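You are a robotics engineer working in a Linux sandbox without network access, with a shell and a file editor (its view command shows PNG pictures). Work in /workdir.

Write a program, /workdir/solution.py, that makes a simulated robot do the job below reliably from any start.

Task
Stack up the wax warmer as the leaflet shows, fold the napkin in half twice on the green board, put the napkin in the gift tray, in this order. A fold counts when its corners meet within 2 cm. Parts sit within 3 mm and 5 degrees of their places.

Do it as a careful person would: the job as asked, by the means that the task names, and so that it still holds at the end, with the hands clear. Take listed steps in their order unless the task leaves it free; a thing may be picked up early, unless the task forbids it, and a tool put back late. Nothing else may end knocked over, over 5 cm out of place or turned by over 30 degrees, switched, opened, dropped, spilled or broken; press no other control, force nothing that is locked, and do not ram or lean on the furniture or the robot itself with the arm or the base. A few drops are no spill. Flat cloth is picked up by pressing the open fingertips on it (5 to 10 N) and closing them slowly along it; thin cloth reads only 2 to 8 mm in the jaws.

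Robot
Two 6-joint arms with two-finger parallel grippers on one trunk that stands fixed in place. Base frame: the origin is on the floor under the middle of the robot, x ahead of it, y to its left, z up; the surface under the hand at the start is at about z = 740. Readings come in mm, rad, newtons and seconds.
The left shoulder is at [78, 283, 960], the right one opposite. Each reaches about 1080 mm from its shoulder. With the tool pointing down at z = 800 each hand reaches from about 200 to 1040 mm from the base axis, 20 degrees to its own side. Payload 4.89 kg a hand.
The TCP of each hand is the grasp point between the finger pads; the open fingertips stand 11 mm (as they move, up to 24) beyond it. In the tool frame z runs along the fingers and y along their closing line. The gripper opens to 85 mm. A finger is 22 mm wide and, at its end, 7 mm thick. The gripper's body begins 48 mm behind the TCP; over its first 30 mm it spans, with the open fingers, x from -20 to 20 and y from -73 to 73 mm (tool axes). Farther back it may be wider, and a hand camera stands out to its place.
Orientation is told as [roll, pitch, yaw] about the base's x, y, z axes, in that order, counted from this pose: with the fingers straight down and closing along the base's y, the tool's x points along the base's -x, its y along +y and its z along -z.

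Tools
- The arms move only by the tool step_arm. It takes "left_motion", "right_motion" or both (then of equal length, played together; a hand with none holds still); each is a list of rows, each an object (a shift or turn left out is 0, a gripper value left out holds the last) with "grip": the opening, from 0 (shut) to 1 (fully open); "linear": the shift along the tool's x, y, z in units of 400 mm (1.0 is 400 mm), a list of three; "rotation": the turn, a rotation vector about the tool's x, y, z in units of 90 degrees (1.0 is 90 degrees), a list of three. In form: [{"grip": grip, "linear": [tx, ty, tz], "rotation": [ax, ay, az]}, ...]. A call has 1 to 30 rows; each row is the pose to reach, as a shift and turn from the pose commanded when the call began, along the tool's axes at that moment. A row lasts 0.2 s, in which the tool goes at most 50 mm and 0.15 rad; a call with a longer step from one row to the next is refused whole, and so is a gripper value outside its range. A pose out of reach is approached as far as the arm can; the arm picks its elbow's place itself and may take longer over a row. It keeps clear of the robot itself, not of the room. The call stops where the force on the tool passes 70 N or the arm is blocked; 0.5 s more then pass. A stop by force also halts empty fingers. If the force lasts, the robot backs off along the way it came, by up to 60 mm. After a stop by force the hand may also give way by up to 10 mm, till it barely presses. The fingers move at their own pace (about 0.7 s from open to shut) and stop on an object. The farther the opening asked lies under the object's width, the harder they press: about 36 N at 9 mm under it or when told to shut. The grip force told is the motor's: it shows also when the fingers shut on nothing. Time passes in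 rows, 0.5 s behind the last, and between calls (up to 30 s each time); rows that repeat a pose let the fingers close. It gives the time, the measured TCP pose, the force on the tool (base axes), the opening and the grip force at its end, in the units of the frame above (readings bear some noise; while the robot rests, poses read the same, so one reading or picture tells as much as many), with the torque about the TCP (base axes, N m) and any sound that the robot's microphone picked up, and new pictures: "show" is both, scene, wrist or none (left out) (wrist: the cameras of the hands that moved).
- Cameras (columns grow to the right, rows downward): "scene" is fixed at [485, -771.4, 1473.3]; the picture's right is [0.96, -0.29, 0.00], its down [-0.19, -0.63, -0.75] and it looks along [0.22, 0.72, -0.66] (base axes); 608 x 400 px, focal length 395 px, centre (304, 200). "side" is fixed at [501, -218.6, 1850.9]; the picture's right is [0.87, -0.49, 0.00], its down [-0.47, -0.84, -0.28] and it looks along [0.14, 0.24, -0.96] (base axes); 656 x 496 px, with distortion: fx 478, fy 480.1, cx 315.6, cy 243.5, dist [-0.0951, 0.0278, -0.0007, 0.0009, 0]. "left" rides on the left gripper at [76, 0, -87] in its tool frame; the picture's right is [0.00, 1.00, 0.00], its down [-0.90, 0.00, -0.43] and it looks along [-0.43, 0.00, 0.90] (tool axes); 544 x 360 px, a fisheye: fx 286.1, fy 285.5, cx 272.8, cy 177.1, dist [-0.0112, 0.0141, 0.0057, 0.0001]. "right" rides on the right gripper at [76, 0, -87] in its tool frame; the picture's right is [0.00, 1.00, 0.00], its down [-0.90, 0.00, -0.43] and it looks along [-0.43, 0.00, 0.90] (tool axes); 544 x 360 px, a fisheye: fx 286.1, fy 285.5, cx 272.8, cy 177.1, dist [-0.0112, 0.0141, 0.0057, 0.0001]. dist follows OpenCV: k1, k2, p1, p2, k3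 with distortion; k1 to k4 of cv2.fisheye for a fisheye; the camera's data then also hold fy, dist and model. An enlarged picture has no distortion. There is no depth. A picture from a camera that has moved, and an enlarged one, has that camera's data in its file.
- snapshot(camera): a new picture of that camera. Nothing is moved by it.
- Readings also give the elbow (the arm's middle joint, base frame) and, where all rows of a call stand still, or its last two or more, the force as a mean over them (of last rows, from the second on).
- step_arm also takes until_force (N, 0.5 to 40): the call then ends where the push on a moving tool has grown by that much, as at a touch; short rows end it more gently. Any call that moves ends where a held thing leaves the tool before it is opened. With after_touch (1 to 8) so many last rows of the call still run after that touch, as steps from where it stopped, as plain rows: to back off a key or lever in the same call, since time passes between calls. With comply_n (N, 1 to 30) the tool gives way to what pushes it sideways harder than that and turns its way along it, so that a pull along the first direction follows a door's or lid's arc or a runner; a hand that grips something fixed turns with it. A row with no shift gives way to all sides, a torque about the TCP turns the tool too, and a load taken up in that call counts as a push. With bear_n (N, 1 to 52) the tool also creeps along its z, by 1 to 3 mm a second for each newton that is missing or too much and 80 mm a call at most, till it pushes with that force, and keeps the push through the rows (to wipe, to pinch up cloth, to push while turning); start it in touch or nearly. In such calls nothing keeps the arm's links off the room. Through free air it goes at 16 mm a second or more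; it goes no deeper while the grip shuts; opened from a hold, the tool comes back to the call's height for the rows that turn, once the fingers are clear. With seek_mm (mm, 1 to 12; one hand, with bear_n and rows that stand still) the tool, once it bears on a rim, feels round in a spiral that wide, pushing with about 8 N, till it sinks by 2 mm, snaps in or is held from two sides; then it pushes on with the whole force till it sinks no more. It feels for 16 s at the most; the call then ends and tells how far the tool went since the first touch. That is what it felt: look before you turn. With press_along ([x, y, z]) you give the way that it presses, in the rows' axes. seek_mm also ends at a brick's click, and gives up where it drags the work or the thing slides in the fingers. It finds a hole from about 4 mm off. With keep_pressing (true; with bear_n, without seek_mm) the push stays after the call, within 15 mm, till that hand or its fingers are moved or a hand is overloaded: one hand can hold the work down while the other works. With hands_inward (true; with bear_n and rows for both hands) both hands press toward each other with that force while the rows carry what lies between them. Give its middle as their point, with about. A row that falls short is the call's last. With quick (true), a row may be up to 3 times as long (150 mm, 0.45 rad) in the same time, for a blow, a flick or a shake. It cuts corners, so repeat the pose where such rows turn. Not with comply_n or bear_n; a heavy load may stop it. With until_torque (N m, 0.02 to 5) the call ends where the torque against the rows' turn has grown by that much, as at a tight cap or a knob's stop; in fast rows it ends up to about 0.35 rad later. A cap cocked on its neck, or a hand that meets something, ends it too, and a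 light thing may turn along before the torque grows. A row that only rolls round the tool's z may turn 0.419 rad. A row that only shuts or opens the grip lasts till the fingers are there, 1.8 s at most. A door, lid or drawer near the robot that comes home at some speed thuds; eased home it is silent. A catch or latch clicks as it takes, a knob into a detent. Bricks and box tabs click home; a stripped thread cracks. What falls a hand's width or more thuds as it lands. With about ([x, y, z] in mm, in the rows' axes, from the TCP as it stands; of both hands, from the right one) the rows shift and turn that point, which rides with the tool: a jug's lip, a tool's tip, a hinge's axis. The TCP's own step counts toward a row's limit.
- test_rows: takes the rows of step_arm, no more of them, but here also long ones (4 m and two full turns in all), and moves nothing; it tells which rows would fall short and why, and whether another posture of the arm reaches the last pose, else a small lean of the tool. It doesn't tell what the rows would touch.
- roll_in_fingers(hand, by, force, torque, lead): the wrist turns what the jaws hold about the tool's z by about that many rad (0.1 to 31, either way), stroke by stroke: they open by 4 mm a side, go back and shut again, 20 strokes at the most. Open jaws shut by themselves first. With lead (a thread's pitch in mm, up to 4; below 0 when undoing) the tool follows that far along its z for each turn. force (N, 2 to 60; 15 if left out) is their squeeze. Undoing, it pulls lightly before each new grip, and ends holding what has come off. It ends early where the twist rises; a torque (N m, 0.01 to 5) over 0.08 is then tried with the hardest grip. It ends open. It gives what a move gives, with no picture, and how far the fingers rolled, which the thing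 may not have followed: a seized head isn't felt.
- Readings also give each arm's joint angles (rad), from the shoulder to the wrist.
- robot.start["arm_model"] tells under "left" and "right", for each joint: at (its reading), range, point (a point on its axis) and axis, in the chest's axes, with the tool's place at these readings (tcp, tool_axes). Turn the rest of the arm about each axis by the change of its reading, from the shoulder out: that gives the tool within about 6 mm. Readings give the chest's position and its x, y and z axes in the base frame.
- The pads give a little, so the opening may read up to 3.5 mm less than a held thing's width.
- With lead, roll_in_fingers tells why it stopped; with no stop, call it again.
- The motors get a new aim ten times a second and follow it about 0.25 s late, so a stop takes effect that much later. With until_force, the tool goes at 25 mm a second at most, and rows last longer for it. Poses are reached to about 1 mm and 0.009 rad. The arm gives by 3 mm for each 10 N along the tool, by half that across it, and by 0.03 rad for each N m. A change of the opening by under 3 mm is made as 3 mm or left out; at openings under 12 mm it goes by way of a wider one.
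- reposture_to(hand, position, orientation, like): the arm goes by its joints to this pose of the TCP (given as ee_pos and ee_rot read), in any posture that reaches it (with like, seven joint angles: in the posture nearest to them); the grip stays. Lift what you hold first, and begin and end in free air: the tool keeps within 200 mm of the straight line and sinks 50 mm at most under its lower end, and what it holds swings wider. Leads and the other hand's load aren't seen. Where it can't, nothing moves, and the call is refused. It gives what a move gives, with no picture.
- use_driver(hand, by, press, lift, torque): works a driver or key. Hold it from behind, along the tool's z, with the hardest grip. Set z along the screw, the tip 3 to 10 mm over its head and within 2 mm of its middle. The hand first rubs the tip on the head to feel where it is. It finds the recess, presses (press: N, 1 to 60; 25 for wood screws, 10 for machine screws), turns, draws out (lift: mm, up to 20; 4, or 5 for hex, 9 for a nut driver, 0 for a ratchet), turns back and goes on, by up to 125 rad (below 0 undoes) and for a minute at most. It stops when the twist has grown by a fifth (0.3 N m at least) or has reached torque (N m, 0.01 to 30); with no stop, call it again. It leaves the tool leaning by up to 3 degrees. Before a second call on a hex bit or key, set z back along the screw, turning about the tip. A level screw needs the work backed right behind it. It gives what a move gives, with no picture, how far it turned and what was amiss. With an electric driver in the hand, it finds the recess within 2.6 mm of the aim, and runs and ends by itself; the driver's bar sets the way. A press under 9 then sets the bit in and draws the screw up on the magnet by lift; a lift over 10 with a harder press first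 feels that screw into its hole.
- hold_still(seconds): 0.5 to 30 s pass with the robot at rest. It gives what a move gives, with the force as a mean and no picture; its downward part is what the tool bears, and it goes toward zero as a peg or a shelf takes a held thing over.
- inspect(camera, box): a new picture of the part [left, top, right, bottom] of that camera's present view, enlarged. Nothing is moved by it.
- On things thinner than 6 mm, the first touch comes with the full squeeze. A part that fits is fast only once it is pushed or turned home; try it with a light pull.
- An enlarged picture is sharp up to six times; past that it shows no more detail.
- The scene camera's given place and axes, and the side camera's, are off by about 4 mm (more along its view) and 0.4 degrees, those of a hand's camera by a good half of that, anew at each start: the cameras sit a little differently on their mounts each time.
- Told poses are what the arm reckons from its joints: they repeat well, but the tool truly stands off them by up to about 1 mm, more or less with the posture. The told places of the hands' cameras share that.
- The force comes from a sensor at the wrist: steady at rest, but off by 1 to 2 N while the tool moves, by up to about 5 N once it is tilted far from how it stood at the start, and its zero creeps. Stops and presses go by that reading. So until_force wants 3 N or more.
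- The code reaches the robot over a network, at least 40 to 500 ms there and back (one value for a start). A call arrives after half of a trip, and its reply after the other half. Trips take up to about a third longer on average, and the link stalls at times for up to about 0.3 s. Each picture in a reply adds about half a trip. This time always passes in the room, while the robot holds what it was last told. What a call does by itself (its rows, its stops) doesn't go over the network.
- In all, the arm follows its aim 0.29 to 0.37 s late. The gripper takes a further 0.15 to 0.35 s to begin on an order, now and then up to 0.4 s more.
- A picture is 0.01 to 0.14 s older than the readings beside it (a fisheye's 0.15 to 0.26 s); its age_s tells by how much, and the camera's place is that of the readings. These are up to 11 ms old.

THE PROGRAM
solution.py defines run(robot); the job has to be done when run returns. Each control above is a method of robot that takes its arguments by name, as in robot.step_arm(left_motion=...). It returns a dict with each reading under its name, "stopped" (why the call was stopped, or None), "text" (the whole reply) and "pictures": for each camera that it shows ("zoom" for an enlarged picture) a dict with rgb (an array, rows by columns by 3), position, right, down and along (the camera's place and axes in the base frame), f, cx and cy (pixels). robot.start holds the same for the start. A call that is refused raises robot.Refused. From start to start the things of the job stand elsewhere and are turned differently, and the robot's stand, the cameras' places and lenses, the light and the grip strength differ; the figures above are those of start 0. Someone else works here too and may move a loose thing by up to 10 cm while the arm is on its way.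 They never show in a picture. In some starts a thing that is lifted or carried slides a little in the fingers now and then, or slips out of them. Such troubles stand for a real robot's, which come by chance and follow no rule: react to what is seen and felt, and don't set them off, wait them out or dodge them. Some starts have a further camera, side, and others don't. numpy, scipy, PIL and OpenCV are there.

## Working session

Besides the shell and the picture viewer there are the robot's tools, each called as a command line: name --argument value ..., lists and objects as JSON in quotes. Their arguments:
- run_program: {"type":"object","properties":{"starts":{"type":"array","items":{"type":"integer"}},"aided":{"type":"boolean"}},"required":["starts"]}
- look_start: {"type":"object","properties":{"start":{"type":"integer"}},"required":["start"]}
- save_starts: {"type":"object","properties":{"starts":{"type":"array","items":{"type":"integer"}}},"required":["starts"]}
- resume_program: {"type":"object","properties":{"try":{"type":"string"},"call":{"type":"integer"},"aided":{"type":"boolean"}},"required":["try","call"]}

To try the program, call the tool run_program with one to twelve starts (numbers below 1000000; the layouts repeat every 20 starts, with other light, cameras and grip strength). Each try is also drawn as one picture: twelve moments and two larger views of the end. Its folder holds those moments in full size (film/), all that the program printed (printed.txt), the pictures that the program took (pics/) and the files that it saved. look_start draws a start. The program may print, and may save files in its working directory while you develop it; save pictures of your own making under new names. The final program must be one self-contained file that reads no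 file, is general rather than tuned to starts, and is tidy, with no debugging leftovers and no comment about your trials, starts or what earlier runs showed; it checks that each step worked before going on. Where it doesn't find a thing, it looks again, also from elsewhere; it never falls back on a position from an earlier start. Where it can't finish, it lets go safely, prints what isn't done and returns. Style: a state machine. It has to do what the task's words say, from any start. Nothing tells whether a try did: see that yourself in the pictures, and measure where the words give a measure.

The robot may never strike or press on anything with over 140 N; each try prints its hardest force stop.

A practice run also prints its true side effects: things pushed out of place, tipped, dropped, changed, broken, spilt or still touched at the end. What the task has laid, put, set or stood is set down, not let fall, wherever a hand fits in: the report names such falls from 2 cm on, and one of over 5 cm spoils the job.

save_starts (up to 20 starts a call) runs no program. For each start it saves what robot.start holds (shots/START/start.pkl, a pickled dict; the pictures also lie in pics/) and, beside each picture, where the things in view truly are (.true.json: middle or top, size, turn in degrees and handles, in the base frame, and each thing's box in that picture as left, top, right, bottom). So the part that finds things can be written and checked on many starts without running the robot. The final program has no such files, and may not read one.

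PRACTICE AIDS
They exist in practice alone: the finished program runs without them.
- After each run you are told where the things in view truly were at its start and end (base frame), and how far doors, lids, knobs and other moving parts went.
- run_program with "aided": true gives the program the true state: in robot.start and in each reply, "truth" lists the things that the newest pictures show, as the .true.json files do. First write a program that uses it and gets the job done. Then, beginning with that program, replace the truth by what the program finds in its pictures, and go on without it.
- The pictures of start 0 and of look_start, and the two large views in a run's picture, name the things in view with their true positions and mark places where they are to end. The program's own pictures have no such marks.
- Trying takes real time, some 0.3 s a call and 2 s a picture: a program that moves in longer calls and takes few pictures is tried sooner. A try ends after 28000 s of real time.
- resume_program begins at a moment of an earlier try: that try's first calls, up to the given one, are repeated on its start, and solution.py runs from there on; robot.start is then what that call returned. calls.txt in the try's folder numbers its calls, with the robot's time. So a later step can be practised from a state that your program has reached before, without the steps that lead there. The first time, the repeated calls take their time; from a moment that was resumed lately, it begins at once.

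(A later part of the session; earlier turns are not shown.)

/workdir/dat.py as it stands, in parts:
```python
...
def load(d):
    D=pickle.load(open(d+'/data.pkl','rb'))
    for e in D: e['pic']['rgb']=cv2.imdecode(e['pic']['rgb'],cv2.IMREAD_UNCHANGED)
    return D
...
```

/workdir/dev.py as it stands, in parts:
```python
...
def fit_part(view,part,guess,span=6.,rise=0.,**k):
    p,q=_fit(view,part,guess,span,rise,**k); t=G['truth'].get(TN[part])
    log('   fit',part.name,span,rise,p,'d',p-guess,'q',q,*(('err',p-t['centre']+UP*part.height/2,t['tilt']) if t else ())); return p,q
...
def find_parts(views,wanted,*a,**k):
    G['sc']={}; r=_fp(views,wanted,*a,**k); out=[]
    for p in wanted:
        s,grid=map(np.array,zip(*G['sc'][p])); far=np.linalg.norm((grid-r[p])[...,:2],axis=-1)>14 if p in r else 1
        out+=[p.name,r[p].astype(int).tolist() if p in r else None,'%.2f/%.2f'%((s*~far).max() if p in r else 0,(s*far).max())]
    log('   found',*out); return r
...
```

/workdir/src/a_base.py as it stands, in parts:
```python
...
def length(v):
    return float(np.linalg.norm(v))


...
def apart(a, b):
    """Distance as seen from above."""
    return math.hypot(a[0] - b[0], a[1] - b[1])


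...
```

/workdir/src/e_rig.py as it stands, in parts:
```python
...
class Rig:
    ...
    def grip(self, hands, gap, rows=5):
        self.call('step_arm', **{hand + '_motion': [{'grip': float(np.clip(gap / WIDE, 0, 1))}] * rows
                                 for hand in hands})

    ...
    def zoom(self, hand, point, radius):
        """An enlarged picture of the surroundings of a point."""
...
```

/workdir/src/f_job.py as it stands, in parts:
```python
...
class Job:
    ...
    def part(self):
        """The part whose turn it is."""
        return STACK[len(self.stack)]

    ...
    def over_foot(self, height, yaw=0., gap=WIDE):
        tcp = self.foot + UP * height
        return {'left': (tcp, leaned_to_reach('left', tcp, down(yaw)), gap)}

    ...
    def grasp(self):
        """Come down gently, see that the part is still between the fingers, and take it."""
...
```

```bash
cd /workdir && cat src/f_job.py src/g_cloth.py
```

```text
# ---------------------------------------------------------------- the job

class Job:
    """The state machine: each state does one step, checks it and gives the next state.

    The left hand stacks and does the exact looking; both fold; the right one takes the napkin to the tray.
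    """
    MOST_VISITS = 16
    DETOURS = ((0, 0), (45, 60), (-45, -60), (45, -60), (-45, 60))          # of a repeated look
    NUDGES = ((0, 0), (0, 0), (0, 0), (1.5, 0), (-1.5, 0))                  # after landing on a rim

    def __init__(self, robot):
        self.rig = Rig(robot)
        self.visits = Counter()
        self.attempt = 0
        self.done = []                # steps of the task that are finished
        self.table = TABLE
        self.foot = None
        self.stack = {FOOT: np.zeros(3)}   # stacked parts, each with its place from the foot's
        self.loose = {}               # places of the others
        self.hover_axes = None
        self.held = None              # place of the held part in the tool's axes
        self.landings = 0
        self.seated = self.has_slid = False
        self.home = None              # where the held part was taken from
        self.slipped_at = None
        self.board = self.napkin = self.flat = self.tray = self.spread = None

    def run(self):
        state = self.find_foot
        while state:
            key = (state.__name__, len(self.stack), len(self.done))
            self.attempt = self.visits[key]
            if self.attempt == self.MOST_VISITS:
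                raise GiveUp('no success in the step "%s"' % state.__name__.replace('_', ' '))
            self.visits[key] += 1
            state = state()

    @property
    def part(self):
        """The part whose turn it is."""
        return STACK[len(self.stack)]

    @property
    def safe_level(self):
        """A height of the TCP at which an empty hand passes over the whole warmer."""
        return self.table + 195

    @property
    def detour(self):
        return at(self.DETOURS[self.attempt % len(self.DETOURS)], 0)

    def parked(self, hand):
        return {hand: (np.array([480, 440 * SIDE[hand], self.table + 270]), down(), WIDE)}

    def look_from(self, hand, point, lean=0.):
        """A picture from high over the table; it does no harm if the hand stops a little short."""
        if self.rig.tcp(hand)[2] < self.safe_level - 5:
            self.rig.shift([hand], UP * (self.safe_level - self.rig.tcp(hand)[2]), step=30)
        self.rig.move({hand: (point, leaned_to_reach(hand, point, down(0, lean)), None)})
        return self.rig.look(hand)

    # ------------------------------------------------------------ finding the parts

    def views_of_parts(self):
        spots = ((600, 520, -10), (600, 360, -10), (600, 200, -10), (810, 200, 0), (810, 360, 0), (810, 520, 0))
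        return [self.look_from('left', at((x, y), self.table + 250) + self.detour, lean) for x, y, lean in spots]

    def find_foot(self):
        self.rig.travel({**self.parked('left'), **self.parked('right')}, self.safe_level)
        views, middle = self.views_of_parts(), at((730, 370), self.table)
        self.rig.cameras['left'].learn_table(views, plane(middle, 180, 180, 6))
        self.foot = find_parts(views, [FOOT], {}, middle, 340).get(FOOT)
        return self.find_foot if self.foot is None else self.calibrate

    def over_foot(self, height, yaw=0., gap=WIDE):
        tcp = self.foot + UP * height
        return {'left': (tcp, leaned_to_reach('left', tcp, down(yaw)), gap)}

    def calibrate(self):
        """Feel the table's height in the foot's recess, and learn how the camera sits on the hand."""
        rig = self.rig
        rig.travel(self.over_foot(125), self.safe_level)
        self.foot, quality = fit_part(rig.look('left'), FOOT, self.foot, 12)
        if quality < .5:
            return self.find_foot
        rig.go(self.over_foot(75, gap=0), step=15, dwell=3)
        floor = rig.feel('left', 65)
        views = []
        for height, yaw in ((120, 0), (120, -80), (120, 80), (200, 0)):
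            rig.go(self.over_foot(height, yaw, WIDE if views else None))
            rig.grip(['left'], WIDE, rows=1 if views else 4)
            views.append(rig.zoom('left', self.foot + UP * 10, 66))
        if floor is None or fit_part(views[0], FOOT, self.foot, 9, 9)[1] < .5:
            return self.find_foot
        self.table = floor - CUP.seat
        mount, self.foot, misfit = solve_mount(views, at(self.foot, self.table))
        if misfit > 10:
            return self.calibrate
        rig.cameras['left'].mount = mount
        return self.survey

    def find_stack(self, views):
        top = list(self.stack)[-1]
        place = find_parts(views, [top], {}, self.foot + UP * top.seat, 140).get(top)
        if place is not None:
            self.foot = at(place, self.table)

    def survey(self):
        views, wanted = self.views_of_parts(), STACK[len(self.stack):]
        self.find_stack(views)
        self.loose = find_parts(views, wanted, {FOOT: self.foot}, at((730, 340), self.table), 370)
        if self.slipped_at is not None:
            return self.find_fallen
        enough = len(self.loose) == len(wanted) or (self.attempt and self.part in self.loose)
        return self.aim if enough else self.survey

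    def find_fallen(self):
        """A part that slipped out may have come to rest on something else."""
        part, spot = self.part, at(self.slipped_at, self.table)
        views = [self.look_from('left', spot + offset + self.detour / 2 + UP * 215)
                 for offset in ((-30, 0, 0), (60, 0, 0), (20, 70, 0), (20, -70, 0))]
        lifts = np.arange(0, self.slipped_at[2] - self.table + 1, 5)
        beside = {other: place for other, place in self.loose.items() if other is not part}
        place = find_parts(views, [part], {FOOT: self.foot, **beside}, spot, 130, lifts, .1).get(part)
        if place is None and part not in self.loose:
            return self.find_fallen
        self.loose[part] = self.loose[part] if place is None else place
        return self.aim

    # ------------------------------------------------------------ stacking

    def obstacles(self, with_stack=True):
        """All that stands around the part whose turn it is."""
        places = {part: place for part, place in self.loose.items() if part is not self.part}
        if with_stack:
            places.update({part: self.foot + offset for part, offset in self.stack.items()})
        return [(place, part.radius, place[2] + part.height) for part, place in places.items()]

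    def grasp_pose(self):
        """The grasp with the most room round the hand, as upright and as straight as will do."""
        part, place = self.part, self.loose[self.part]
        opening, obstacles = part.width + 22, self.obstacles(apart(place, self.foot) > 10)
        choices = []
        for yaw, lean in itertools.product(range(-90, 91, 10), range(0, 36, 5)):
            axes = down(yaw, lean)
            tcp = tips_at(place + UP * part.hold, axes, part.width)
            ends = ((tcp, axes), (at(tcp, self.safe_level), axes), (at(self.foot, self.safe_level), down(0, lean)))
            if all(in_reach('left', *end) for end in ends):
                room = min(clearance(tcp + hand_points(opening) @ axes.T, obstacles), 12)
                choices.append((room - .04 * abs(yaw) - .3 * lean, tcp, axes, opening, lean))
        if not choices:
            raise GiveUp('the %s is out of reach' % part.name)
        _, tcp, axes, opening, lean = max(choices, key=lambda choice: choice[0])
        self.hover_axes = down(0, lean)
        return tcp, axes, opening

    def aim(self):
        """Look at the part from close above."""
        rig, part, place = self.rig, self.part, self.loose[self.part]
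        tcp, axes, _ = self.grasp_pose()
        rig.travel({'left': (at(tcp, place[2] + part.rims[0][1] + 85), axes, WIDE)}, self.safe_level)
        perched = place[2] > self.table + 7
        seen = find_parts([rig.look('left')], [part], {}, place, 30, least=.05 if perched else .12).get(part)
        if seen is None:
            return self.survey
        if apart(seen, place) > 12:
            self.loose[part] = seen
            return self.aim
        view = rig.zoom('left', seen + UP * part.height / 2, part.radius + 26)
        self.loose[part], quality = fit_part(view, part, seen, 5, 0 if place[2] == self.table else 4.5)
        return self.grasp if quality > (.3 if perched else .45) else self.survey

    def grasp(self):
        """Come down gently, see that the part is still between the fingers, and take it."""
        rig, part, place = self.rig, self.part, self.loose[self.part]
        perched = place[2] > self.table + 7
        tcp, axes, opening = self.grasp_pose()
        above = {'left': (at(tcp, rig.tcp('left')[2]), axes, opening)}
        if np.trace(axes.T @ rig.axes('left')) < 2.9:
            rig.travel(above, self.safe_level)
        rig.go(above, dwell=2)
        if rig.move({'left': (tcp, axes, None)}, step=10, until_force=5):
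            if not perched or rig.tcp('left')[2] > tcp[2] + part.rims[0][1] - part.hold:
                return self.survey
            rig.shift(['left'], UP * 3)
        seen, quality = fit_part(rig.look('left'), part, place, 5)
        if not perched and (quality < .4 or apart(seen, place) > 4):
            return self.survey
        rig.grip(['left'], part.width - 12)
        if not self.holding():
            rig.grip(['left'], opening)
            return self.survey
        self.held = rig.axes('left').T @ (place - rig.tcp('left')) * (1, 0, 1)
        self.landings, self.slipped_at = 0, None
        if perched:
            return self.set_aside
        self.home = place
        return self.carry

    def holding(self):
        return abs(self.rig.gap('left') - self.part.width) < 4

    def lost_part(self):
        self.slipped_at, self.held = self.held_place(), None
        self.rig.grip(['left'], self.part.width + 12)
        return self.survey

    def hold_at(self, underside, axes):
        return {'left': (underside - axes @ self.held, axes, None)}

    def held_place(self):
        return self.rig.tcp('left') + self.rig.axes('left') @ self.held

    def over_stack(self):
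        """Where the held part's underside is when it hovers over the part that is to bear it."""
        bearer = [part for part in self.stack if part.radius > self.part.radius - 4][-1]
        top = max(part.seat + part.height for part in self.stack)
        return at(self.foot + self.stack[bearer], self.table + top + 8)

    def carrying_way(self, end, end_axes):
        """Poses that bring the held part to a place: low, and round other things rather than over them."""
        start, axes, obstacles = self.held_place(), self.rig.axes('left'), self.obstacles()
        twist = Rotation.from_matrix(end_axes @ axes.T).as_rotvec()
        shares = np.linspace(0, 1, 61)

        def turned(share):
            return Rotation.from_rotvec(share * twist).as_matrix() @ axes

        hand, rim = hand_points(self.part.width) - self.held, SPOKES[::8] * self.part.radius
        load = np.array([np.vstack([hand @ turned(share).T, rim]) for share in shares])

        def way_by(corner):
            legs = np.cumsum([0, apart(start, corner) + 1e-6, apart(corner, end) + 1e-6])
            way = resample([at(point, self.table + 15) for point in (start, corner, end)], legs, len(shares))
            lift = lift_needed(way[:, None] + load, obstacles)
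            return legs[2] * (1 + 4 * np.mean(lift > 0)), way + UP * maximum_filter1d(lift, 3)[:, None]

        known = np.array([start, end, *(place for place, _, _ in obstacles)])
        corners = [(start + end) / 2, *itertools.product(*np.linspace(known.min(0), known.max(0), 9).T[:2])]
        way = min(map(way_by, corners), key=lambda choice: choice[0])[1]
        way[:, 2] = np.maximum(way[:, 2], (start[2] + 15) * (np.linalg.norm((way - start)[:, :2], axis=1) < 40))
        way = np.c_[np.vstack([start, way, end]), np.r_[0, shares, 1]]
        steps = np.diff(way, axis=0)
        rows = np.cumsum([0, *np.maximum(np.linalg.norm(steps[:, :3], axis=1) / 16, steps[:, 3] * length(twist) / .1)])
        return [(point[:3] - turned(point[3]) @ self.held, turned(point[3]), None)
                for point in resample(way, rows, math.ceil(rows[-1]) + 1)[1:]]

    def carry(self):
        trouble = self.rig.follow({'left': self.carrying_way(self.over_stack(), self.hover_axes)})
        if not self.holding():
            return self.lost_part()
        return self.carry if trouble else self.align

    def put_back(self):
        """Stand the held part where it was taken from. Tells whether it stayed in the fingers till then."""
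        rig = self.rig
        rig.follow({'left': self.carrying_way(self.home + UP * 25, rig.axes('left'))})
        if not self.holding():
            return False
        rig.shift(['left'], UP * (self.table - 12 - self.held_place()[2]), step=5, until_force=4)
        self.loose[self.part], self.held = at(self.held_place(), self.table), None
        rig.grip(['left'], self.part.width + 16)
        return True

    def set_aside(self):
        """A part that may sit askew in the fingers is stood on the table and taken anew."""
        return self.aim if self.put_back() else self.lost_part()

    def align(self):
        """See the held part and the foot in one picture, and bring the one over the other."""
        rig, part = self.rig, self.part
        view = rig.zoom('left', self.held_place() + UP * (part.rims[0][1] / 2 - 20), 72)
        if not self.holding():
            return self.lost_part()
        foot, quality = fit_part(view, FOOT, self.foot, 9, near_half=True)
        if quality < .55:
            self.find_stack([self.look_from('left', self.foot + offset + UP * 260)
                             for offset in (AHEAD * -60, LEFT * 70, LEFT * -70, AHEAD * 70)])
            return self.carry
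        self.foot = foot
        free, free_quality = fit_part(view, part, self.held_place(), 7.5, 7.5)
        kept = self.held_place() + view.tool[:, 1] * ((free - self.held_place()) @ view.tool[:, 1])
        self.has_slid = free_quality > fit_part(view, part, kept, 0)[1] + .1
        self.held = view.tool.T @ ((free if self.has_slid else kept) - view.tcp)
        rig.go(self.hold_at(self.over_stack() + at(self.NUDGES[self.landings], 0), self.hover_axes), dwell=2)
        return self.lower

    def lower(self):
        """Set the part down; the height at which it touches tells whether it is home."""
        rig, part, hover = self.rig, self.part, self.held_place()
        seat = self.table + part.seat
        rig.move(self.hold_at(at(hover, seat - 6), self.hover_axes), step=5, until_force=4)
        rig.settle()
        if not self.holding():
            return self.lost_part()
        high = self.held_place()[2] - seat
        self.seated = abs(high) < 2.8
        self.landings += 1
        wedged = part is DOME and self.landings >= 3 and 0 < high < 9.5 and not self.has_slid
        if not self.seated and not wedged:            # the dome binds in the fingers and drops home once let go
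            rig.move(self.hold_at(hover, self.hover_axes), step=10)
            return self.align if self.landings < len(self.NUDGES) else self.set_aside
        rig.grip(['left'], part.width + 12)
        self.held = None
        rig.shift(['left'], UP * (part.height + 15), step=15)
        return self.check

    def see_on_stack(self, part, rise):
        """A part's place from the foot's, or None if it does not show on the stack."""
        seat = self.foot + UP * part.seat
        self.rig.go(self.over_foot(part.seat + part.rims[0][1] + 85), step=25)
        view = self.rig.zoom('left', seat - UP * part.seat / 4, 72)
        foot, foot_quality = fit_part(view, FOOT, self.foot, 9, near_half=True)
        place, quality = fit_part(view, part, foot + UP * part.seat, 6, rise)
        if min(foot_quality, quality + .1) < .55:
            return None
        self.foot = foot
        return place - foot

    def check(self):
        part = self.part
        offset = self.see_on_stack(part, 0 if self.seated else 7.5)
        if offset is None:
            return self.survey
        if length(offset[:2]) > 2.7 or offset[2] > part.seat + 2.8:
            self.loose[part] = self.foot + offset
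            return self.grasp
        self.stack[part] = offset
        del self.loose[part]
        if len(self.stack) < len(STACK):
            return self.aim if self.part in self.loose else self.survey
        self.done.append(STEPS[0])
        return self.find_board

    # ------------------------------------------------------------ looking at the napkin

    def map_from_above(self, hand, centre, half, step=1., height=235):
        """Two looks, since in one the fingers hide the far side."""
        y = max(centre[1], -130) if hand == 'left' else centre[1]
        views = [self.look_from(hand, at((min(centre[0] + dx, 810), y), self.table + height) + self.detour / 3)
                 for dx in (-40, 55)]
        if hand == 'right' and self.tray is None:
            self.rig.cameras[hand].learn_table(views, plane(at(self.board + (225, -150, 0), self.table), 35, 150, 4))
        return FlatMap(views, centre, half, step)

    def find_board(self):
        self.rig.grip(['left'], WIDE)
        middle = at((690, -20) if self.board is None else self.board, self.table + 4)
        board = self.map_from_above('left', middle, 330, 2., 290).outline('board', 'napkin', least=200)
        if board is None:
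            return self.find_board
        self.board = board.centre
        return self.find_tray if abs(board.size[0] - board.size[1]) < 20 else self.find_board

    def see_tray(self):
        middle = self.board - LEFT * 320 if self.tray is None else self.tray.centre
        flat = self.map_from_above('right', at(middle, self.table + 20), 240, 2.)
        tray = flat.outline('tray', least=150)
        if tray is not None:
            self.tray = tray
        return tray

    def find_tray(self):
        self.rig.travel(self.parked('left'), self.safe_level)
        return self.see_napkin if self.see_tray() else self.find_tray

    def see_napkin(self):
        """How the napkin lies on the board says what is to be done next."""
        self.rig.travel(self.parked('right'), self.safe_level)
        middle = self.board if self.napkin is None else self.napkin
        self.flat = self.map_from_above('left', at(middle, self.board[2] + 2), 260)
        napkin = self.flat.outline('napkin')
        if napkin is None:
            self.napkin = None
            return self.see_napkin
        if apart(napkin.centre, middle) > 70:
            self.napkin = napkin.centre
            return self.see_napkin
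        self.napkin, self.shape = napkin.centre, napkin
        if self.spread is None:
            self.spread = napkin.size
        halved = tuple(napkin.size < .7 * self.spread)
        if halved == (False, False):
            return self.first_fold
        if halved == (True, False):
            return self.second_fold
        if halved == (True, True):
            self.done[1:] = STEPS[1:2]
            return self.to_tray
        raise GiveUp('the napkin lies crooked')

    # ------------------------------------------------------------ handling cloth

    def press(self, hands, force=7.):
        """Bear on the cloth with the open fingertips."""
        rig = self.rig
        idle = {hand: rig.push(hand) for hand in hands}
        sink = dict.fromkeys(hands, 7.)
        for _ in range(9):
            rig.follow({hand: [(rig.tcp(hand) - UP * sink[hand] * share, rig.axes(hand), None)
                               for share in (1 / 3, 2 / 3, 1, 1, 1)] for hand in hands})
            push = {hand: rig.push(hand) - idle[hand] for hand in hands}
            if all(abs(push[hand] - force) < 1.5 for hand in hands):
                return
            sink = {hand: 2.5 if push[hand] < 1.5 else (force - push[hand]) * .35 for hand in hands}

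    def pinch(self, spots, opening, slide=np.zeros(3)):
        """Pinch up the cloth at each hand's (point, axes). While the jaws shut, the hands move by slide."""
        rig = self.rig
        for height in (45, 6):
            rig.go({hand: (tips_at(point + UP * height, axes), axes, opening) for hand, (point, axes) in spots.items()},
                   dwell=2)
        self.press(spots)
        gaps = [*np.arange(opening - 4, 11, -4), 6, 0, 0, 0]
        rig.follow({hand: [(rig.tcp(hand) - rig.axes(hand)[:, 2] * (tip_length(gap) - tip_length(opening))
                            + slide * (1 - gap / opening), rig.axes(hand), gap) for gap in gaps] for hand in spots})
        rig.grip(spots, 0, rows=6)
        if self.pinched(spots):
            return True
        self.let_cloth_go(spots)
        return False

    def pinched(self, hands):
        return all(self.rig.gap(hand) > .7 for hand in hands)

    def draw(self, ways):
        """Follow the ways with pinched cloth, going on after a stop as long as the cloth is still held."""
        for _ in range(4):
            if self.rig.follow(ways) is None or not self.pinched(ways):
                break
            hand = next(iter(ways))
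            reached = int(np.argmin([length(pose[0] - self.rig.tcp(hand)) for pose in ways[hand]]))
            ways = {hand: way[reached:] for hand, way in ways.items()}

    def let_cloth_go(self, hands, opening=34.):
        rig = self.rig
        rise = {hand: UP * (2 + opening / 8 * abs(rig.axes(hand)[2, 1])) for hand in hands}
        rig.follow({hand: [(rig.tcp(hand) + rise[hand] * i, rig.axes(hand), opening * i / 4)
                           for i in (1, 2, 3, 4, 4, 4)] for hand in hands})
        rig.shift(hands, UP * 50, step=12)

    def laying_ways(self, starts, run, tilt, last_height):
        """Ways on which a hanging fold is drawn along and lowered, the fingers trailing by tilt."""
        hinge = turn(np.cross(UP, run), tilt)
        shares = np.linspace(0, 1, 25)
        heights = np.interp(shares, [0, .4, 1], [143, 103, last_height])
        return {hand: [(tips_at(point + run * share + UP * height, hinge @ axes), hinge @ axes, None)
                       for share, height in zip(shares, heights)] for hand, (point, axes) in starts.items()}

    def hang_and_lay(self, spots, choices):
        """Lift the pinched line until both halves hang, then lay them along the first ways in reach."""
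        rig = self.rig
        ways = next((ways for ways in choices
                     if all(in_reach(hand, *pose[:2]) for hand in ways for pose in ways[hand])), choices[-1])
        for height, step in ((40, 6), (146, 12)):
            rig.go({hand: (tips_at(point + UP * height, axes), axes, None) for hand, (point, axes) in spots.items()},
                   step=step)
        rig.go({hand: way[0] for hand, way in ways.items()}, step=12, dwell=4)
        self.draw({hand: way[1:] for hand, way in ways.items()})
        self.let_cloth_go(spots)

    # ------------------------------------------------------------ folding

    def first_fold(self):
        """Take the middles of the left and right edges; the fold comes to lie on the far side."""
        napkin, level = self.shape, self.board[2] + 1
        middles = {hand: at(napkin.corner(1, SIDE[hand]) + napkin.corner(-1, SIDE[hand]), 2 * level) / 2
                   for hand in HANDS}
        across = unit(middles['left'] - middles['right'])
        spots = {hand: (middle + across * SIDE[hand] * (napkin.edge(middle, across * SIDE[hand]) - 17),
                        down(heading(across))) for hand, middle in middles.items()}
        self.rig.travel({hand: (tips_at(point + UP * 130, axes), axes, None) for hand, (point, axes) in spots.items()},
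                        self.safe_level)
        if self.pinch(spots, 40):
            half = apart(spots['left'][0], spots['right'][0]) / 2
            middle = at((np.clip(480, self.board[0] - 180, self.board[0] - 100), self.board[1] - 15), level)
            starts = {hand: (middle + LEFT * SIDE[hand] * half, down(90)) for hand in HANDS}
            self.hang_and_lay(spots, [self.laying_ways(starts, AHEAD * 150, tilt, 7) for tilt in range(30, -1, -5)])
            self.napkin = middle + AHEAD * 85
        return self.see_napkin

    def second_fold(self):
        """Take both ends of the strip's middle line; the fold comes to lie on the tray's side."""
        rig, strip, level = self.rig, self.shape, self.board[2] + 3
        spots = {}
        for hand, end, inset, lean in (('right', 1, 12, -4), ('left', -1, 19, 24)):
            outward = strip.ahead * end
            inside = self.flat.onto_stripe(strip.centre + outward * (strip.size[0] / 2 - 20), strip.left)
            point = inside + outward * (strip.edge(inside, outward, (-20, 20)) - inset)
            spots[hand] = (at(point, level), down(strip.yaw, lean))
        above = {hand: (tips_at(point + UP * 110, axes), axes, None) for hand, (point, axes) in spots.items()}
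        rig.travel({**above, 'left': (above['left'][0] + LEFT * 200 + UP * 60, *above['left'][1:])}, self.safe_level)
        rig.go(above)
        if self.pinch(spots, 42):
            half = apart(spots['left'][0], spots['right'][0]) / 2
            fold_y = max(self.board[1] - 125, -225)
            choices = []
            for x in np.linspace(np.clip(self.tray.centre[0], self.board[0] - 85, self.board[0] + 85),
                                 self.board[0] - 85, 12):
                starts = {'right': (at((x + half, fold_y + 190), level - 2), down(0, -4)),
                          'left': (at((x - half, fold_y + 190), level - 2), down(0, 24))}
                choices.append(self.laying_ways(starts, LEFT * -190, 30, 10))
            self.hang_and_lay(spots, choices)
            self.napkin = (rig.tcp('left') + rig.tcp('right')) / 2 + LEFT * 80
            rig.go({'right': (rig.tcp('right') + (0, -150, 100), down(), None),
                    'left': (rig.tcp('left') + UP * 100, down(), None)})
        return self.see_napkin

    # ------------------------------------------------------------ into the tray

    def to_tray(self):
        """Pinch the middle of the second fold and draw the napkin flat over the tray's rim."""
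        rig, napkin, level = self.rig, self.shape, self.board[2] + 1
        rig.travel(self.parked('left'), self.safe_level)
        if not self.see_tray():
            return self.to_tray
        opening, axes = 42, down(napkin.yaw)
        grip = at(napkin.centre - napkin.left * (napkin.edge(napkin.centre, -napkin.left, (-10, 0, 10)) - 22), level)
        spots = {'right': (grip - napkin.left * opening / 2, axes)}
        rig.travel({'right': (tips_at(spots['right'][0] + UP * 110, axes), axes, None)}, self.safe_level)
        if not self.pinch(spots, opening, napkin.left * opening / 2):
            return self.see_napkin
        goal = at(self.tray.centre - self.tray.left * 52, level)
        distance = apart(grip, goal)
        way = []
        for share in np.linspace(0, 1, int(distance / 9) + 1)[1:]:
            height = np.interp(share * distance, [0, 40, distance - 60, distance], [0, 50, 50, 14])
            axes = down(napkin.yaw + (self.tray.yaw - napkin.yaw) * share)
            way.append((tips_at(grip + (goal - grip) * (min(1, 2 * share), share, 0) + UP * height, axes), axes, None))
        self.draw({'right': way})
        self.let_cloth_go(['right'])
        return self.check_tray

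    def check_tray(self):
        self.rig.grip(['right'], WIDE)
        flat = self.map_from_above('right', at(self.tray.centre, self.table + 10), 260)
        napkin, tray = flat.outline('napkin'), flat.outline('tray', least=150)
        if napkin is None or tray is None:
            return self.check_tray
        if tray.overhang(napkin) > 0:
            raise GiveUp('the napkin is not wholly in the tray')
        self.done.append(STEPS[2])
        return None

    # ------------------------------------------------------------ the end

    def withdraw(self):
        """Set down whatever is still held, and take the hands clear."""
        rig = self.rig
        if self.held is not None:
            self.put_back()
        hands = [hand for hand in HANDS if .7 < rig.gap(hand) < 10]
        if hands:
            rig.shift(hands, UP * (self.table + 45 - min(rig.tcp(hand)[2] for hand in hands)), step=5, until_force=4)
            self.let_cloth_go(hands)
        for hand in HANDS:
            rig.shift([hand], UP * max(0, self.safe_level - rig.tcp(hand)[2]), step=25)
        rig.move({**self.parked('left'), **self.parked('right')})


def run(robot):
    job = Job(robot)
    try:
        job.run()
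    except (GiveUp, robot.Refused) as trouble:
        print('Stopped: %s.' % trouble)
    try:
        job.withdraw()
    except robot.Refused as trouble:
        print('The hands could not be taken clear: %s' % trouble)
    for step in STEPS:
        print('%s: %s' % ('Done' if step in job.done else 'NOT DONE', step))
```

```bash
cd /workdir && cat dev.py exp1.py solution.py cl.sh st.sh lg.sh lib.py
```

```text
# dev harness: logging and recording around the program
import os,re,pickle,time,traceback
_lf=open('log.txt','w')
def _f(x):
    if isinstance(x,np.ndarray): return '('+','.join('%.1f'%v for v in x.ravel())+')'
    if isinstance(x,(float,np.floating)): return '%.2f'%x
    return str(x)
def log(*a): print(*map(_f,a),file=_lf,flush=True)
def startno():
    m=re.search(r'start(\d+)',os.getcwd()); return int(m.group(1)) if m else -1
TN={FOOT:'warmer foot',CUP:'tealight cup',TEALIGHT:'tealight',SLEEVE:'warmer sleeve',COLLAR:'copper collar',DISH:'melting dish',TART:'wax tart',DOME:'pierced dome'}
G=dict(truth={},state='',D=[],calls=0,job=None,order=None)
_call=Rig.call
def _c(s,tool,**k):
    r=_call(s,tool,**k); G['calls']+=1
    for t in r.get('truth',[]):
        if 'top' in t or 'top' not in G['truth'].get(t['name'],{}): G['truth'][t['name']]=t
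    if r.get('stopped') and 'as much as' not in r['stopped']: log('   STOP',r['stopped'][:150])
    return r
Rig.call=_c
_follow=Rig.follow
def _fo(s,ways,**k):
    r=_follow(s,ways,**k)
    if r and 'short of its' in r: log('   SHORT',*[x for h in ways for x in (h,s.tcp(h),ways[h][-1][0])])
    return r
Rig.follow=_fo
_view=Rig.view
def _v(s,hand,pic):
    P=dict(pic); P['rgb']=cv2.imencode('.png',P['rgb'])[1]; c=s.cameras[hand]
    G['D'].append(dict(tag=G['state'],pic=P,pose=(s.tcp(hand),s.axes(hand)),gap=s.gap(hand),cam=(c.mount,c.table_colour),truth=dict(G['truth']),hand=hand))
    return _view(s,hand,pic)
Rig.view=_v
_fit=fit_part
def fit_part(view,part,guess,span=6.,rise=0.,**k):
    p,q=_fit(view,part,guess,span,rise,**k); t=G['truth'].get(TN[part])
    log('   fit',part.name,span,rise,p,'d',p-guess,'q',q,*(('err',p-t['centre']+UP*part.height/2,t['tilt']) if t else ())); return p,q
_ps=part_scores
def part_scores(views,part,grid,step):
    s=_ps(views,part,grid,step); G['sc'].setdefault(part,[]).append((s.copy(),grid)); return s
_fp=find_parts
def find_parts(views,wanted,*a,**k):
    G['sc']={}; r=_fp(views,wanted,*a,**k); out=[]
    for p in wanted:
        s,grid=map(np.array,zip(*G['sc'][p])); far=np.linalg.norm((grid-r[p])[...,:2],axis=-1)>14 if p in r else 1
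        out+=[p.name,r[p].astype(int).tolist() if p in r else None,'%.2f/%.2f'%((s*~far).max() if p in r else 0,(s*far).max())]
    log('   found',*out); return r
_sm=solve_mount
def solve_mount(v,f):
    r=_sm(v,f); log('   mount',r[0][:3],np.degrees(r[0][3:]),r[1],r[2]); return r
_ol=FlatMap.outline
def _o(s,*k,**kw):
    r=_ol(s,*k,**kw); log('   outline',*k,*((r.centre,r.size,r.yaw) if r else ('none',))); return r
FlatMap.outline=_o
def rel(tag):
    t=G['truth'].get('napkin')
    if not t: return
    C=np.array(t['own_corners'],float)
    if G['order'] is None:
        fi=sorted(np.argsort(C[:,0])[2:],key=lambda i:-C[i,1]); ni=sorted(np.argsort(C[:,0])[:2],key=lambda i:-C[i,1]); G['order']=[fi[0],ni[0],fi[1],ni[1]]
    C=C[G['order']][:,:2]; D=np.linalg.norm(C[:,None]-C[None],axis=2); I=lambda v:str(tuple(int(round(x)) for x in v)).replace(' ','')
    if D.max()<100: log('REL',tag,*[I(c-C[0]) for c in C[1:]],'max',int(round(D.max())))
    elif D[0,1]<100: log('F1',I(C[1]-C[0]),I(C[3]-C[2]))
_pinch=Job.pinch
def _p(s,spots,*a,**k):
    r=_pinch(s,spots,*a,**k); log('GAP',*[s.rig.gap(h) for h in spots]); return r
Job.pinch=_p
def _wrap(name):
    f=getattr(Job,name)
    def g(s):
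        G['job']=s; part=STACK[len(s.stack)].name if len(s.stack)<len(STACK) else ''
        G['state']=(name+' '+part).strip(); log(G['state'],'#%d'%s.attempt,'t%.0f'%s.rig.readings['clock'],'c%d'%G['calls'])
        if name in SAVE_AT: pickle.dump(dict(job={k:v for k,v in s.__dict__.items() if k in('board','napkin','spread','table','foot','done')},tray=s.tray and s.tray.points,cams={h:c.__dict__ for h,c in s.rig.cameras.items()},order=G['order']),open('state%d.pkl'%G['calls'],'wb'))
        if name=='lower': log('   held',s.held,'at',s.held_place()-s.over_stack())
        r=f(s)
        if name=='lower' : log('   LAND',part,s.seated,s.landings,G.get('high'))
        if name=='check' and len(s.stack)>1: p=list(s.stack)[-1]; log('   ON',p.name,s.stack[p],*([np.subtract(G['truth'][TN[p]]['centre'],G['truth'][TN[FOOT]]['centre']),G['truth'][TN[p]]['tilt']] if G['truth'] else []))
        if name in('see_napkin','check_tray'): rel(name[:3])
        return r
    g.__name__=name; setattr(Job,name,g)
_hold=Job.holding
def _h(s):
    if s.held is not None: G['high']=round(s.held_place()[2]-s.table-s.part.seat,1)
    r=_hold(s)
    if not r: log('   NOT HOLDING',s.rig.gap('left'),s.rig.tcp('left'),'home',s.home,'foot',s.foot,'t',s.rig.readings['clock'],{k:G['truth'].get(TN[s.part],{}).get(k) for k in('centre','tilt')})
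    return r
Job.holding=_h
SAVE_AT=('see_napkin',)
for _n in 'find_foot calibrate survey find_fallen set_aside aim grasp carry align lower check find_board find_tray see_napkin first_fold second_fold even_corner to_tray check_tray'.split():
    if hasattr(Job,_n): _wrap(_n)
_run=run
def run(robot):
    try: _run(robot)
    except Exception: log('Error',traceback.format_exc()); raise
    finally:
        log('END',G['job'].done,G['job'].rig.readings['clock'],'cpu',time.process_time()); pickle.dump(G['D'],open('data.pkl','wb'))
def cloth_only():
    def survey(s):
        s.stack=dict.fromkeys(STACK,np.zeros(3)); s.done.append(STEPS[0]); return s.find_board
    Job.survey=survey
def stack_only():
    def find_board(s): return None
    Job.find_board=find_board

def resume(path,first='see_napkin'):
    S=pickle.load(open(path,'rb')); _init=Job.__init__
    def init(s,robot):
        _init(s,robot); s.__dict__.update(S['job']); s.stack=dict.fromkeys(STACK,np.zeros(3))
        s.tray=Outline(S['tray']); G['order']=S['order']; G['calls']=1000
        for h,c in S['cams'].items(): s.rig.cameras[h].__dict__.update(c)
    Job.__init__=init
    def find_foot(s): return getattr(s,first)
    Job.find_foot=find_foot
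V_=startno()//20%4
P=dict(tilt=30,end=30,run=190,last=10,op=42,F=7,ni=19,fi=12,roll=1,ypush=1)
P.update(VARIANTS[V_]); log('VAR',V_,VARIANTS[V_])
def peek(s,tag):
    s.rig.call('snapshot',camera='scene'); t=G['truth']['napkin']; C=np.array(t['corners']); v=C[np.argmax(C[:,0]-C[:,1])]
    rel(tag+' v%d'%(v[2]-745))
def laying2(starts,run):
    shares=np.linspace(0,1,25); heights=np.interp(shares,[0,.4,1],[143,103,P['last']]); tl=np.interp(shares,[0,.5,1],[P['tilt'],P['tilt'],P['end']])
    Hs=[turn(np.cross(UP,run),t) for t in tl]
    return {hand:[(tips_at(point+run*share+UP*height,H@axes),H@axes,None) for share,height,H in zip(shares,heights,Hs)] for hand,(point,axes) in starts.items()}
def second_fold(self):
    rig, strip, level = self.rig, self.shape, self.board[2] + 3
    spots = {}
    for hand, end, inset, lean in (('right', 1, P['fi'], -4), ('left', -1, P['ni'], 24)):
        outward = strip.ahead * end
        inside = self.flat.onto_stripe(strip.centre + outward * (strip.size[0] / 2 - 20), strip.left)
        point = inside + outward * (strip.edge(inside, outward, (-20, 20)) - inset)
        spots[hand] = (at(point, level), down(strip.yaw, lean))
    above = {hand: (tips_at(point + UP * 110, axes), axes, None) for hand, (point, axes) in spots.items()}
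    rig.travel({**above, 'left': (above['left'][0] + LEFT * 200 + UP * 60, *above['left'][1:])}, self.safe_level)
    rig.go(above)
    if self.pinch(spots, P['op']):
        half = apart(spots['left'][0], spots['right'][0]) / 2
        fold_y = max(self.board[1] - 125, -225+(P['tilt']-30)*3.5)
        choices = []
        for x in np.linspace(np.clip(self.tray.centre[0], self.board[0] - 85, self.board[0] + 85), self.board[0] - 85, 12):
            starts = {'right': (at((x + half, fold_y + P['run']), level - 2), down(0, -4)), 'left': (at((x - half, fold_y + P['run']), level - 2), down(0, 24))}
            choices.append(laying2(starts, LEFT * -P['run']))
        self.hang_and_lay(spots, choices)
        self.napkin = (rig.tcp('left') + rig.tcp('right')) / 2 + LEFT * 80
        rig.go({'right': (rig.tcp('right') + (0, -150, 100), down(), None), 'left': (rig.tcp('left') + UP * 100, down(), None)})
    return self.see_napkin
Job.second_fold=second_fold
_press=Job.press
Job.press=lambda s,hands,force=7.:_press(s,hands,P['F'])
def dab(s,hand,point,slide,yaw,top=35,low=3):
    rig=s.rig; axes=down(yaw)
    rig.travel({hand:(tips_at(point+UP*top,axes),axes,0)},s.table+90)
    rig.follow({hand:[(tips_at(point+slide*k+UP*(top+(low-top)*k),axes),axes,None) for k in np.r_[np.linspace(0,1,12),1,1]]})
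    rig.shift([hand],UP*45,step=8)
def sweep(s,hand,start,inward,run,yaw):
    rig=s.rig; axes=down(yaw)
    rig.travel({hand:(tips_at(start+UP*10,axes),axes,0)},s.table+70)
    rig.feel(hand,16)
    rig.shift([hand],inward*run,step=4,dwell=2)
    rig.shift([hand],-inward*4,step=4); rig.shift([hand],UP*45,step=10)
_tt=Job.to_tray
def even_corner(s):
    n=s.shape; v=at(n.corner(1,-1),s.table+4); c=at(n.corner(-1,1),s.table+4); peek(s,'lay')
    v=at(n.centre+n.ahead*n.edge(n.centre,n.ahead,(-40,-30))-n.left*n.edge(n.centre,-n.left,(30,40)),s.table+4)
    s.rig.travel(s.parked('left'),s.safe_level)
    s.rig.travel({'right':(v+UP*150,down(),0)},s.safe_level); s.rig.grip(['right'],0)
    if P['roll']: dab(s,'right',v-n.ahead*16+n.left*22,-n.left*24,n.yaw); peek(s,'roll')
    if P['ypush']: sweep(s,'right',c+n.ahead*30+n.left*(7+10),-n.left,10+24,n.yaw); peek(s,'push')
    s.rig.grip(['right'],WIDE)
    Job.to_tray=to_tray2
    return s.see_napkin
def to_tray2(s):
    _see=s.see_tray
    def see():
        r=_see()
        if r: s.tray.yaw=s.shape.yaw
        return r
    s.see_tray=see
    return _tt(s)
Job.to_tray=even_corner
import glob
exec(''.join(open(f).read() for f in sorted(glob.glob('/workdir/src/*.py'))))
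exec(open('/workdir/dev.py').read())
VARIANTS=[dict(),dict(end=0),dict(tilt=45,end=45,last=12),dict(run=135)]
exec(open('/workdir/exp1.py').read())
cloth_only()
#!/bin/bash
for d in $(ls -d /workdir/runs/* | sort -V | tail -$1); do echo -n "${d##*_start} "; grep -E "VAR|F1|GAP|REL (lay|roll|push|che|x)|STOP|SHORT|Error" $d/log.txt | sed 's/REL //; s/VAR [0-9]//; s/   STOP.*/STOP/; s/   SHORT.*/SHORT/; s/0 / /g;s/\.00*$//' >/dev/null; grep -E "VAR|F1|GAP|REL (lay|roll|push|che|x)|STOP|SHORT|Error" $d/log.txt | sed -E 's/REL //; s/VAR [0-9]//; s/   STOP.*/STOP/; s/   SHORT.*/SHORT/; s/(\.[0-9])0/\1/g; s/\) \(/)(/g; s/ max /=/; s/GAP /g/' | tr '\n' '|' | tr -d "'"; echo; done
#!/bin/bash
# stacking summary of the last n runs
for d in $(ls -d /workdir/runs/* | sort -V | tail -$1); do echo "== ${d##*/} $(grep -E 'LAND' $d/log.txt | awk '{printf "%s:%s ", substr($2,1,3), $NF}') surveys $(grep -c '^survey' $d/log.txt) $(grep END $d/log.txt | sed 's/.*]//')"; grep -E "NOT HOLD|STOP|SHORT|Error|^set_aside|^find_fallen" $d/log.txt | cut -c1-190 | head -${2:-6}; done
#!/bin/bash
for d in $(ls -d /workdir/runs/* | sort -V | tail -$1); do echo "== $d"; grep -E "${2:-.}" $d/log.txt | cut -c1-170; done
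import glob as _g
exec(''.join(open(f).read() for f in sorted(_g.glob('/workdir/src/*.py'))))
from dat import *
import tr
TN={FOOT:'warmer foot',CUP:'tealight cup',TEALIGHT:'tealight',SLEEVE:'warmer sleeve',COLLAR:'copper collar',DISH:'melting dish',TART:'wax tart',DOME:'pierced dome'}
def cam(m=np.zeros(6),t=np.zeros(3)):
    c=Camera(); c.mount=m; c.table_colour=t; return c
def V(e,c=None):
    if c is None: c=cam(*e['cam']) if 'cam' in e else Camera()
    if not isinstance(c,Camera): c=cam(c)
    return View(e['pic'],*e['pose'],e['gap'],c)
```

View /workdir/start0/pics/000_side.png

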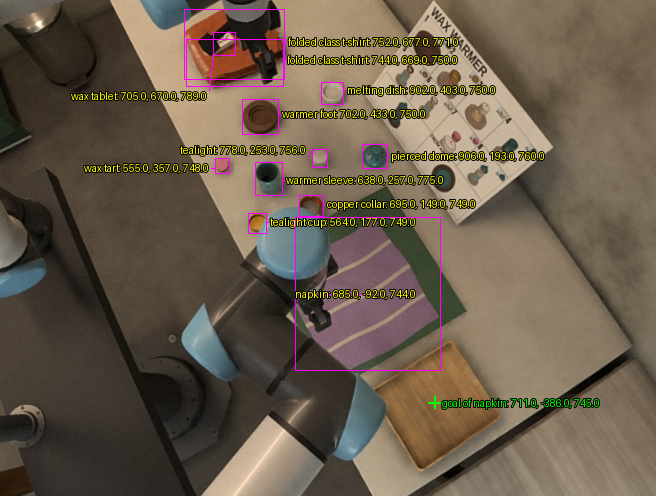

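```bash
cd /workdir && ls runs | tail -20 && ls runs/032_start804 && cat runs/032_start804/log.txt | tail -40
```

```text
027_start723
027_start724
027_start725
027_start726
027_start727
027_start728
027_start729
027_start730
028_start745
029_start745
030_start745
031_start740
032_start801
032_start804
032_start822
032_start826
032_start843
032_start849
032_start867
032_start871
calls.txt
data.pkl
film
film.png
log.txt
pics
printed.txt
solution.py
state105.pkl
state131.pkl
state157.pkl
state183.pkl
state209.pkl
state235.pkl
state261.pkl
state287.pkl
state313.pkl
state339.pkl
state366.pkl
state392.pkl
state418.pkl
state445.pkl
state472.pkl
state498.pkl
state523.pkl
state56.pkl
state78.pkl
to_tray #9 t729 c374
   outline tray (741.9,-373.0,759.9) (218.0,200.0) 0.00
GAP 34.10
see_napkin #10 t765 c392
   outline napkin (764.3,-68.7,745.9) (154.6,145.7) -11.77
REL see (-18,-2) (4,-2) (-4,-4) max 22
to_tray #10 t778 c400
   outline tray (742.9,-373.0,759.9) (218.0,200.0) 0.00
GAP 33.60
see_napkin #11 t817 c418
   outline napkin (768.4,-58.4,745.9) (155.0,145.6) -15.17
REL see (-19,-1) (3,-2) (-5,-3) max 22
to_tray #11 t831 c426
   outline tray (742.8,-373.2,759.9) (219.6,199.5) -0.90
GAP 34.10
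see_napkin #12 t868 c445
   outline napkin (777.0,-46.5,745.9) (154.9,146.6) -18.73
REL see (-19,0) (3,-3) (-6,-3) max 22
to_tray #12 t882 c453
   outline tray (742.1,-373.3,759.9) (219.3,199.1) -0.84
GAP 34.10
see_napkin #13 t920 c472
   outline napkin (781.6,-34.7,745.9) (155.0,146.1) -19.03
REL see (-19,1) (3,-3) (-6,-3) max 22
to_tray #13 t933 c480
   outline tray (743.1,-373.3,759.9) (218.0,200.0) 0.00
GAP 34.10
see_napkin #14 t969 c498
   outline napkin (777.1,-40.8,745.9) (155.3,145.4) -18.72
REL see (-18,0) (4,-2) (-5,-3) max 22
to_tray #14 t982 c506
   outline tray (742.1,-373.3,759.9) (218.0,200.0) 0.00
GAP 34.30
see_napkin #15 t1015 c523
   outline napkin (783.8,-29.9,745.9) (155.6,146.0) -21.45
REL see (-19,1) (4,-3) (-5,-3) max 23
to_tray #15 t1028 c531
   outline tray (743.1,-373.3,759.9) (218.0,200.0) 0.00
GAP 34.10
END ['stack the wax warmer', 'fold the napkin twice'] 1071.00 cpu 11.43
```

```bash
cd /workdir && python - <<'EOF'
import re
p='src/f_job.py'; s=open(p).read()
old=s[s.index("        perched = place[2] > self.table + 7\n        seen = find_parts([rig.look"):s.index("    def grasp(self):")]
new='''        view = rig.zoom('left', place + UP * part.height / 2, part.radius + 30)
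        seen, quality = fit_part(view, part, place, 12, 0 if place[2] == self.table else 4.5)
        if quality < (.3 if self.perched else .45):
            return self.survey
        self.loose[part] = seen
        return self.aim if apart(seen, place) > 9 else self.grasp

'''
s=s.replace(old,new)
s=s.replace('''        rig, part, place = self.rig, self.part, self.loose[self.part]
        perched = place[2] > self.table + 7
''','''        rig, part, place, perched = self.rig, self.part, self.loose[self.part], self.perched
''')
s=s.replace('''    @property
    def safe_level(self):''','''    @property
    def perched(self):
        """Whether that part stands on something other than the table."""
        return self.loose[self.part][2] > self.table + 7

    @property
    def safe_level(self):''')
s=s.replace("at(hover, seat - 6)","at(hover, seat - 10)")
s=s.replace("        if not self.seated and not wedged:            # the dome binds in the fingers and drops home once let go",
"        if high >= 2.8 and not wedged:                # the dome binds in the fingers and drops home once let go")
s=s.replace("return at(self.foot + self.stack[bearer], self.table + top + 8)","return at(self.foot + self.stack[bearer] / 2, self.table + top + 8)")
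s=s.replace("if length(offset[:2]) > 2.7 or","if length(offset[:2]) > 2.2 + .3 * self.attempt or")
s=s.replace('''        for height, yaw in ((120, 0), (120, -80), (120, 80), (200, 0)):
            rig.go(self.over_foot(height, yaw, WIDE if views else None))
            rig.grip(['left'], WIDE, rows=1 if views else 4)
''','''        rig.go(self.over_foot(120, gap=None))
        rig.grip(['left'], WIDE)
        for height, yaw in ((120, 0), (120, -80), (120, 80), (200, 0)):
            rig.go(self.over_foot(height, yaw))
''')
s=s.replace("self.board = self.napkin = self.flat = self.tray = self.spread = None","self.board = self.napkin = self.shape = self.flat = self.tray = self.spread = None")
open(p,'w').write(s)
EOF
head -30 sim.py; cat runs/032_start804/printed.txt | tail -20; python -c "
import pickle;D=pickle.load(open('runs/032_start804/data.pkl','rb'));print(D[-1]['truth']['napkin'])"
```

```text
import numpy as np, scipy.sparse as sp, copy
from scipy.spatial.transform import Rotation as Ro
N=21; H=14.15; g=9810.
def rot(ax,d): return Ro.from_rotvec(np.array(ax,float)*np.radians(d)).as_matrix()
class Cloth:
    def __init__(s,diag=0,kb=1500.,ks=5e5,mu=.6,k2=0.,kd=0.,kf=0.):
        I=np.arange(N*N).reshape(N,N); s.I=I   # I[i,j]: i along x, j along y
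        s.X=np.array([[(i-10)*H,(j-10)*H,0] for i in range(N) for j in range(N)],float); s.V=0*s.X
        T=[]
        for i in range(N-1):
            for j in range(N-1):
                a,b,c,d=I[i,j],I[i+1,j],I[i+1,j+1],I[i,j+1]
                dg=diag if diag<2 else (i+j+diag)%2
                T+=[(a,b,c),(a,c,d)] if dg==0 else [(a,b,d),(b,c,d)]
        E={}
        for t in T:
            for k in range(3): E.setdefault(tuple(sorted((t[k],t[(k+1)%3]))),[]).append(t[(k+2)%3])
        e=np.array(list(E)); s.D=sp.csr_matrix((np.tile([1.,-1],len(e)),(np.repeat(np.arange(len(e)),2),e.ravel()))); s.Dt=s.D.T.tocsr()
        s.L=np.linalg.norm(s.D@s.X,axis=1); X=s.X
        cot=lambda o,p,q:((X[p]-X[o])@(X[q]-X[o]))/np.linalg.norm(np.cross(X[p]-X[o],X[q]-X[o]))
        Q=np.zeros((N*N,N*N))
        for (a,b),o in E.items():
            if len(o)<2: continue
            c01,c02,c03,c04=cot(a,b,o[0]),cot(a,b,o[1]),cot(b,a,o[0]),cot(b,a,o[1])
            K=np.array([c03+c04,c01+c02,-(c01+c03),-(c02+c04)]); v=[a,b,*o]; Q[np.ix_(v,v)]+=np.outer(K,K)
        def inc(e): return sp.csr_matrix((np.tile([1.,-1],len(e)),(np.repeat(np.arange(len(e)),2),np.ravel(e))),shape=(len(e),N*N))
        e2=[(I[i,j],I[i+2,j]) for i in range(N-2) for j in range(N)]+[(I[j,i],I[j,i+2]) for i in range(N-2) for j in range(N)]
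        s.F=np.array([(a,b,*o) for (a,b),o in E.items() if len(o)==2]); s.kd=kd
        if kf: e2=s.F[:,2:]
        s.D2=inc(e2); s.D2t=s.D2.T.tocsr(); s.L2=np.linalg.norm(s.D2@X,axis=1); s.k2=k2+kf
Stopped: no success in the step "see napkin".
Done: stack the wax warmer
Done: fold the napkin twice
NOT DONE: put the napkin in the gift tray
{'name': 'napkin', 'centre': [786.0, -27.0, 747.0], 'corners': [[880.0, 7.0, 745.0], [735.0, 63.0, 745.0], [694.0, -63.0, 748.0], [823.0, -117.0, 754.0]], 'top_z': 767.0, 'own_corners': [[735.0, 63.0, 745.0], [749.0, 59.0, 745.0], [758.0, 59.0, 745.0], [754.0, 62.0, 747.0]], 'lies_open': 0.29}
```

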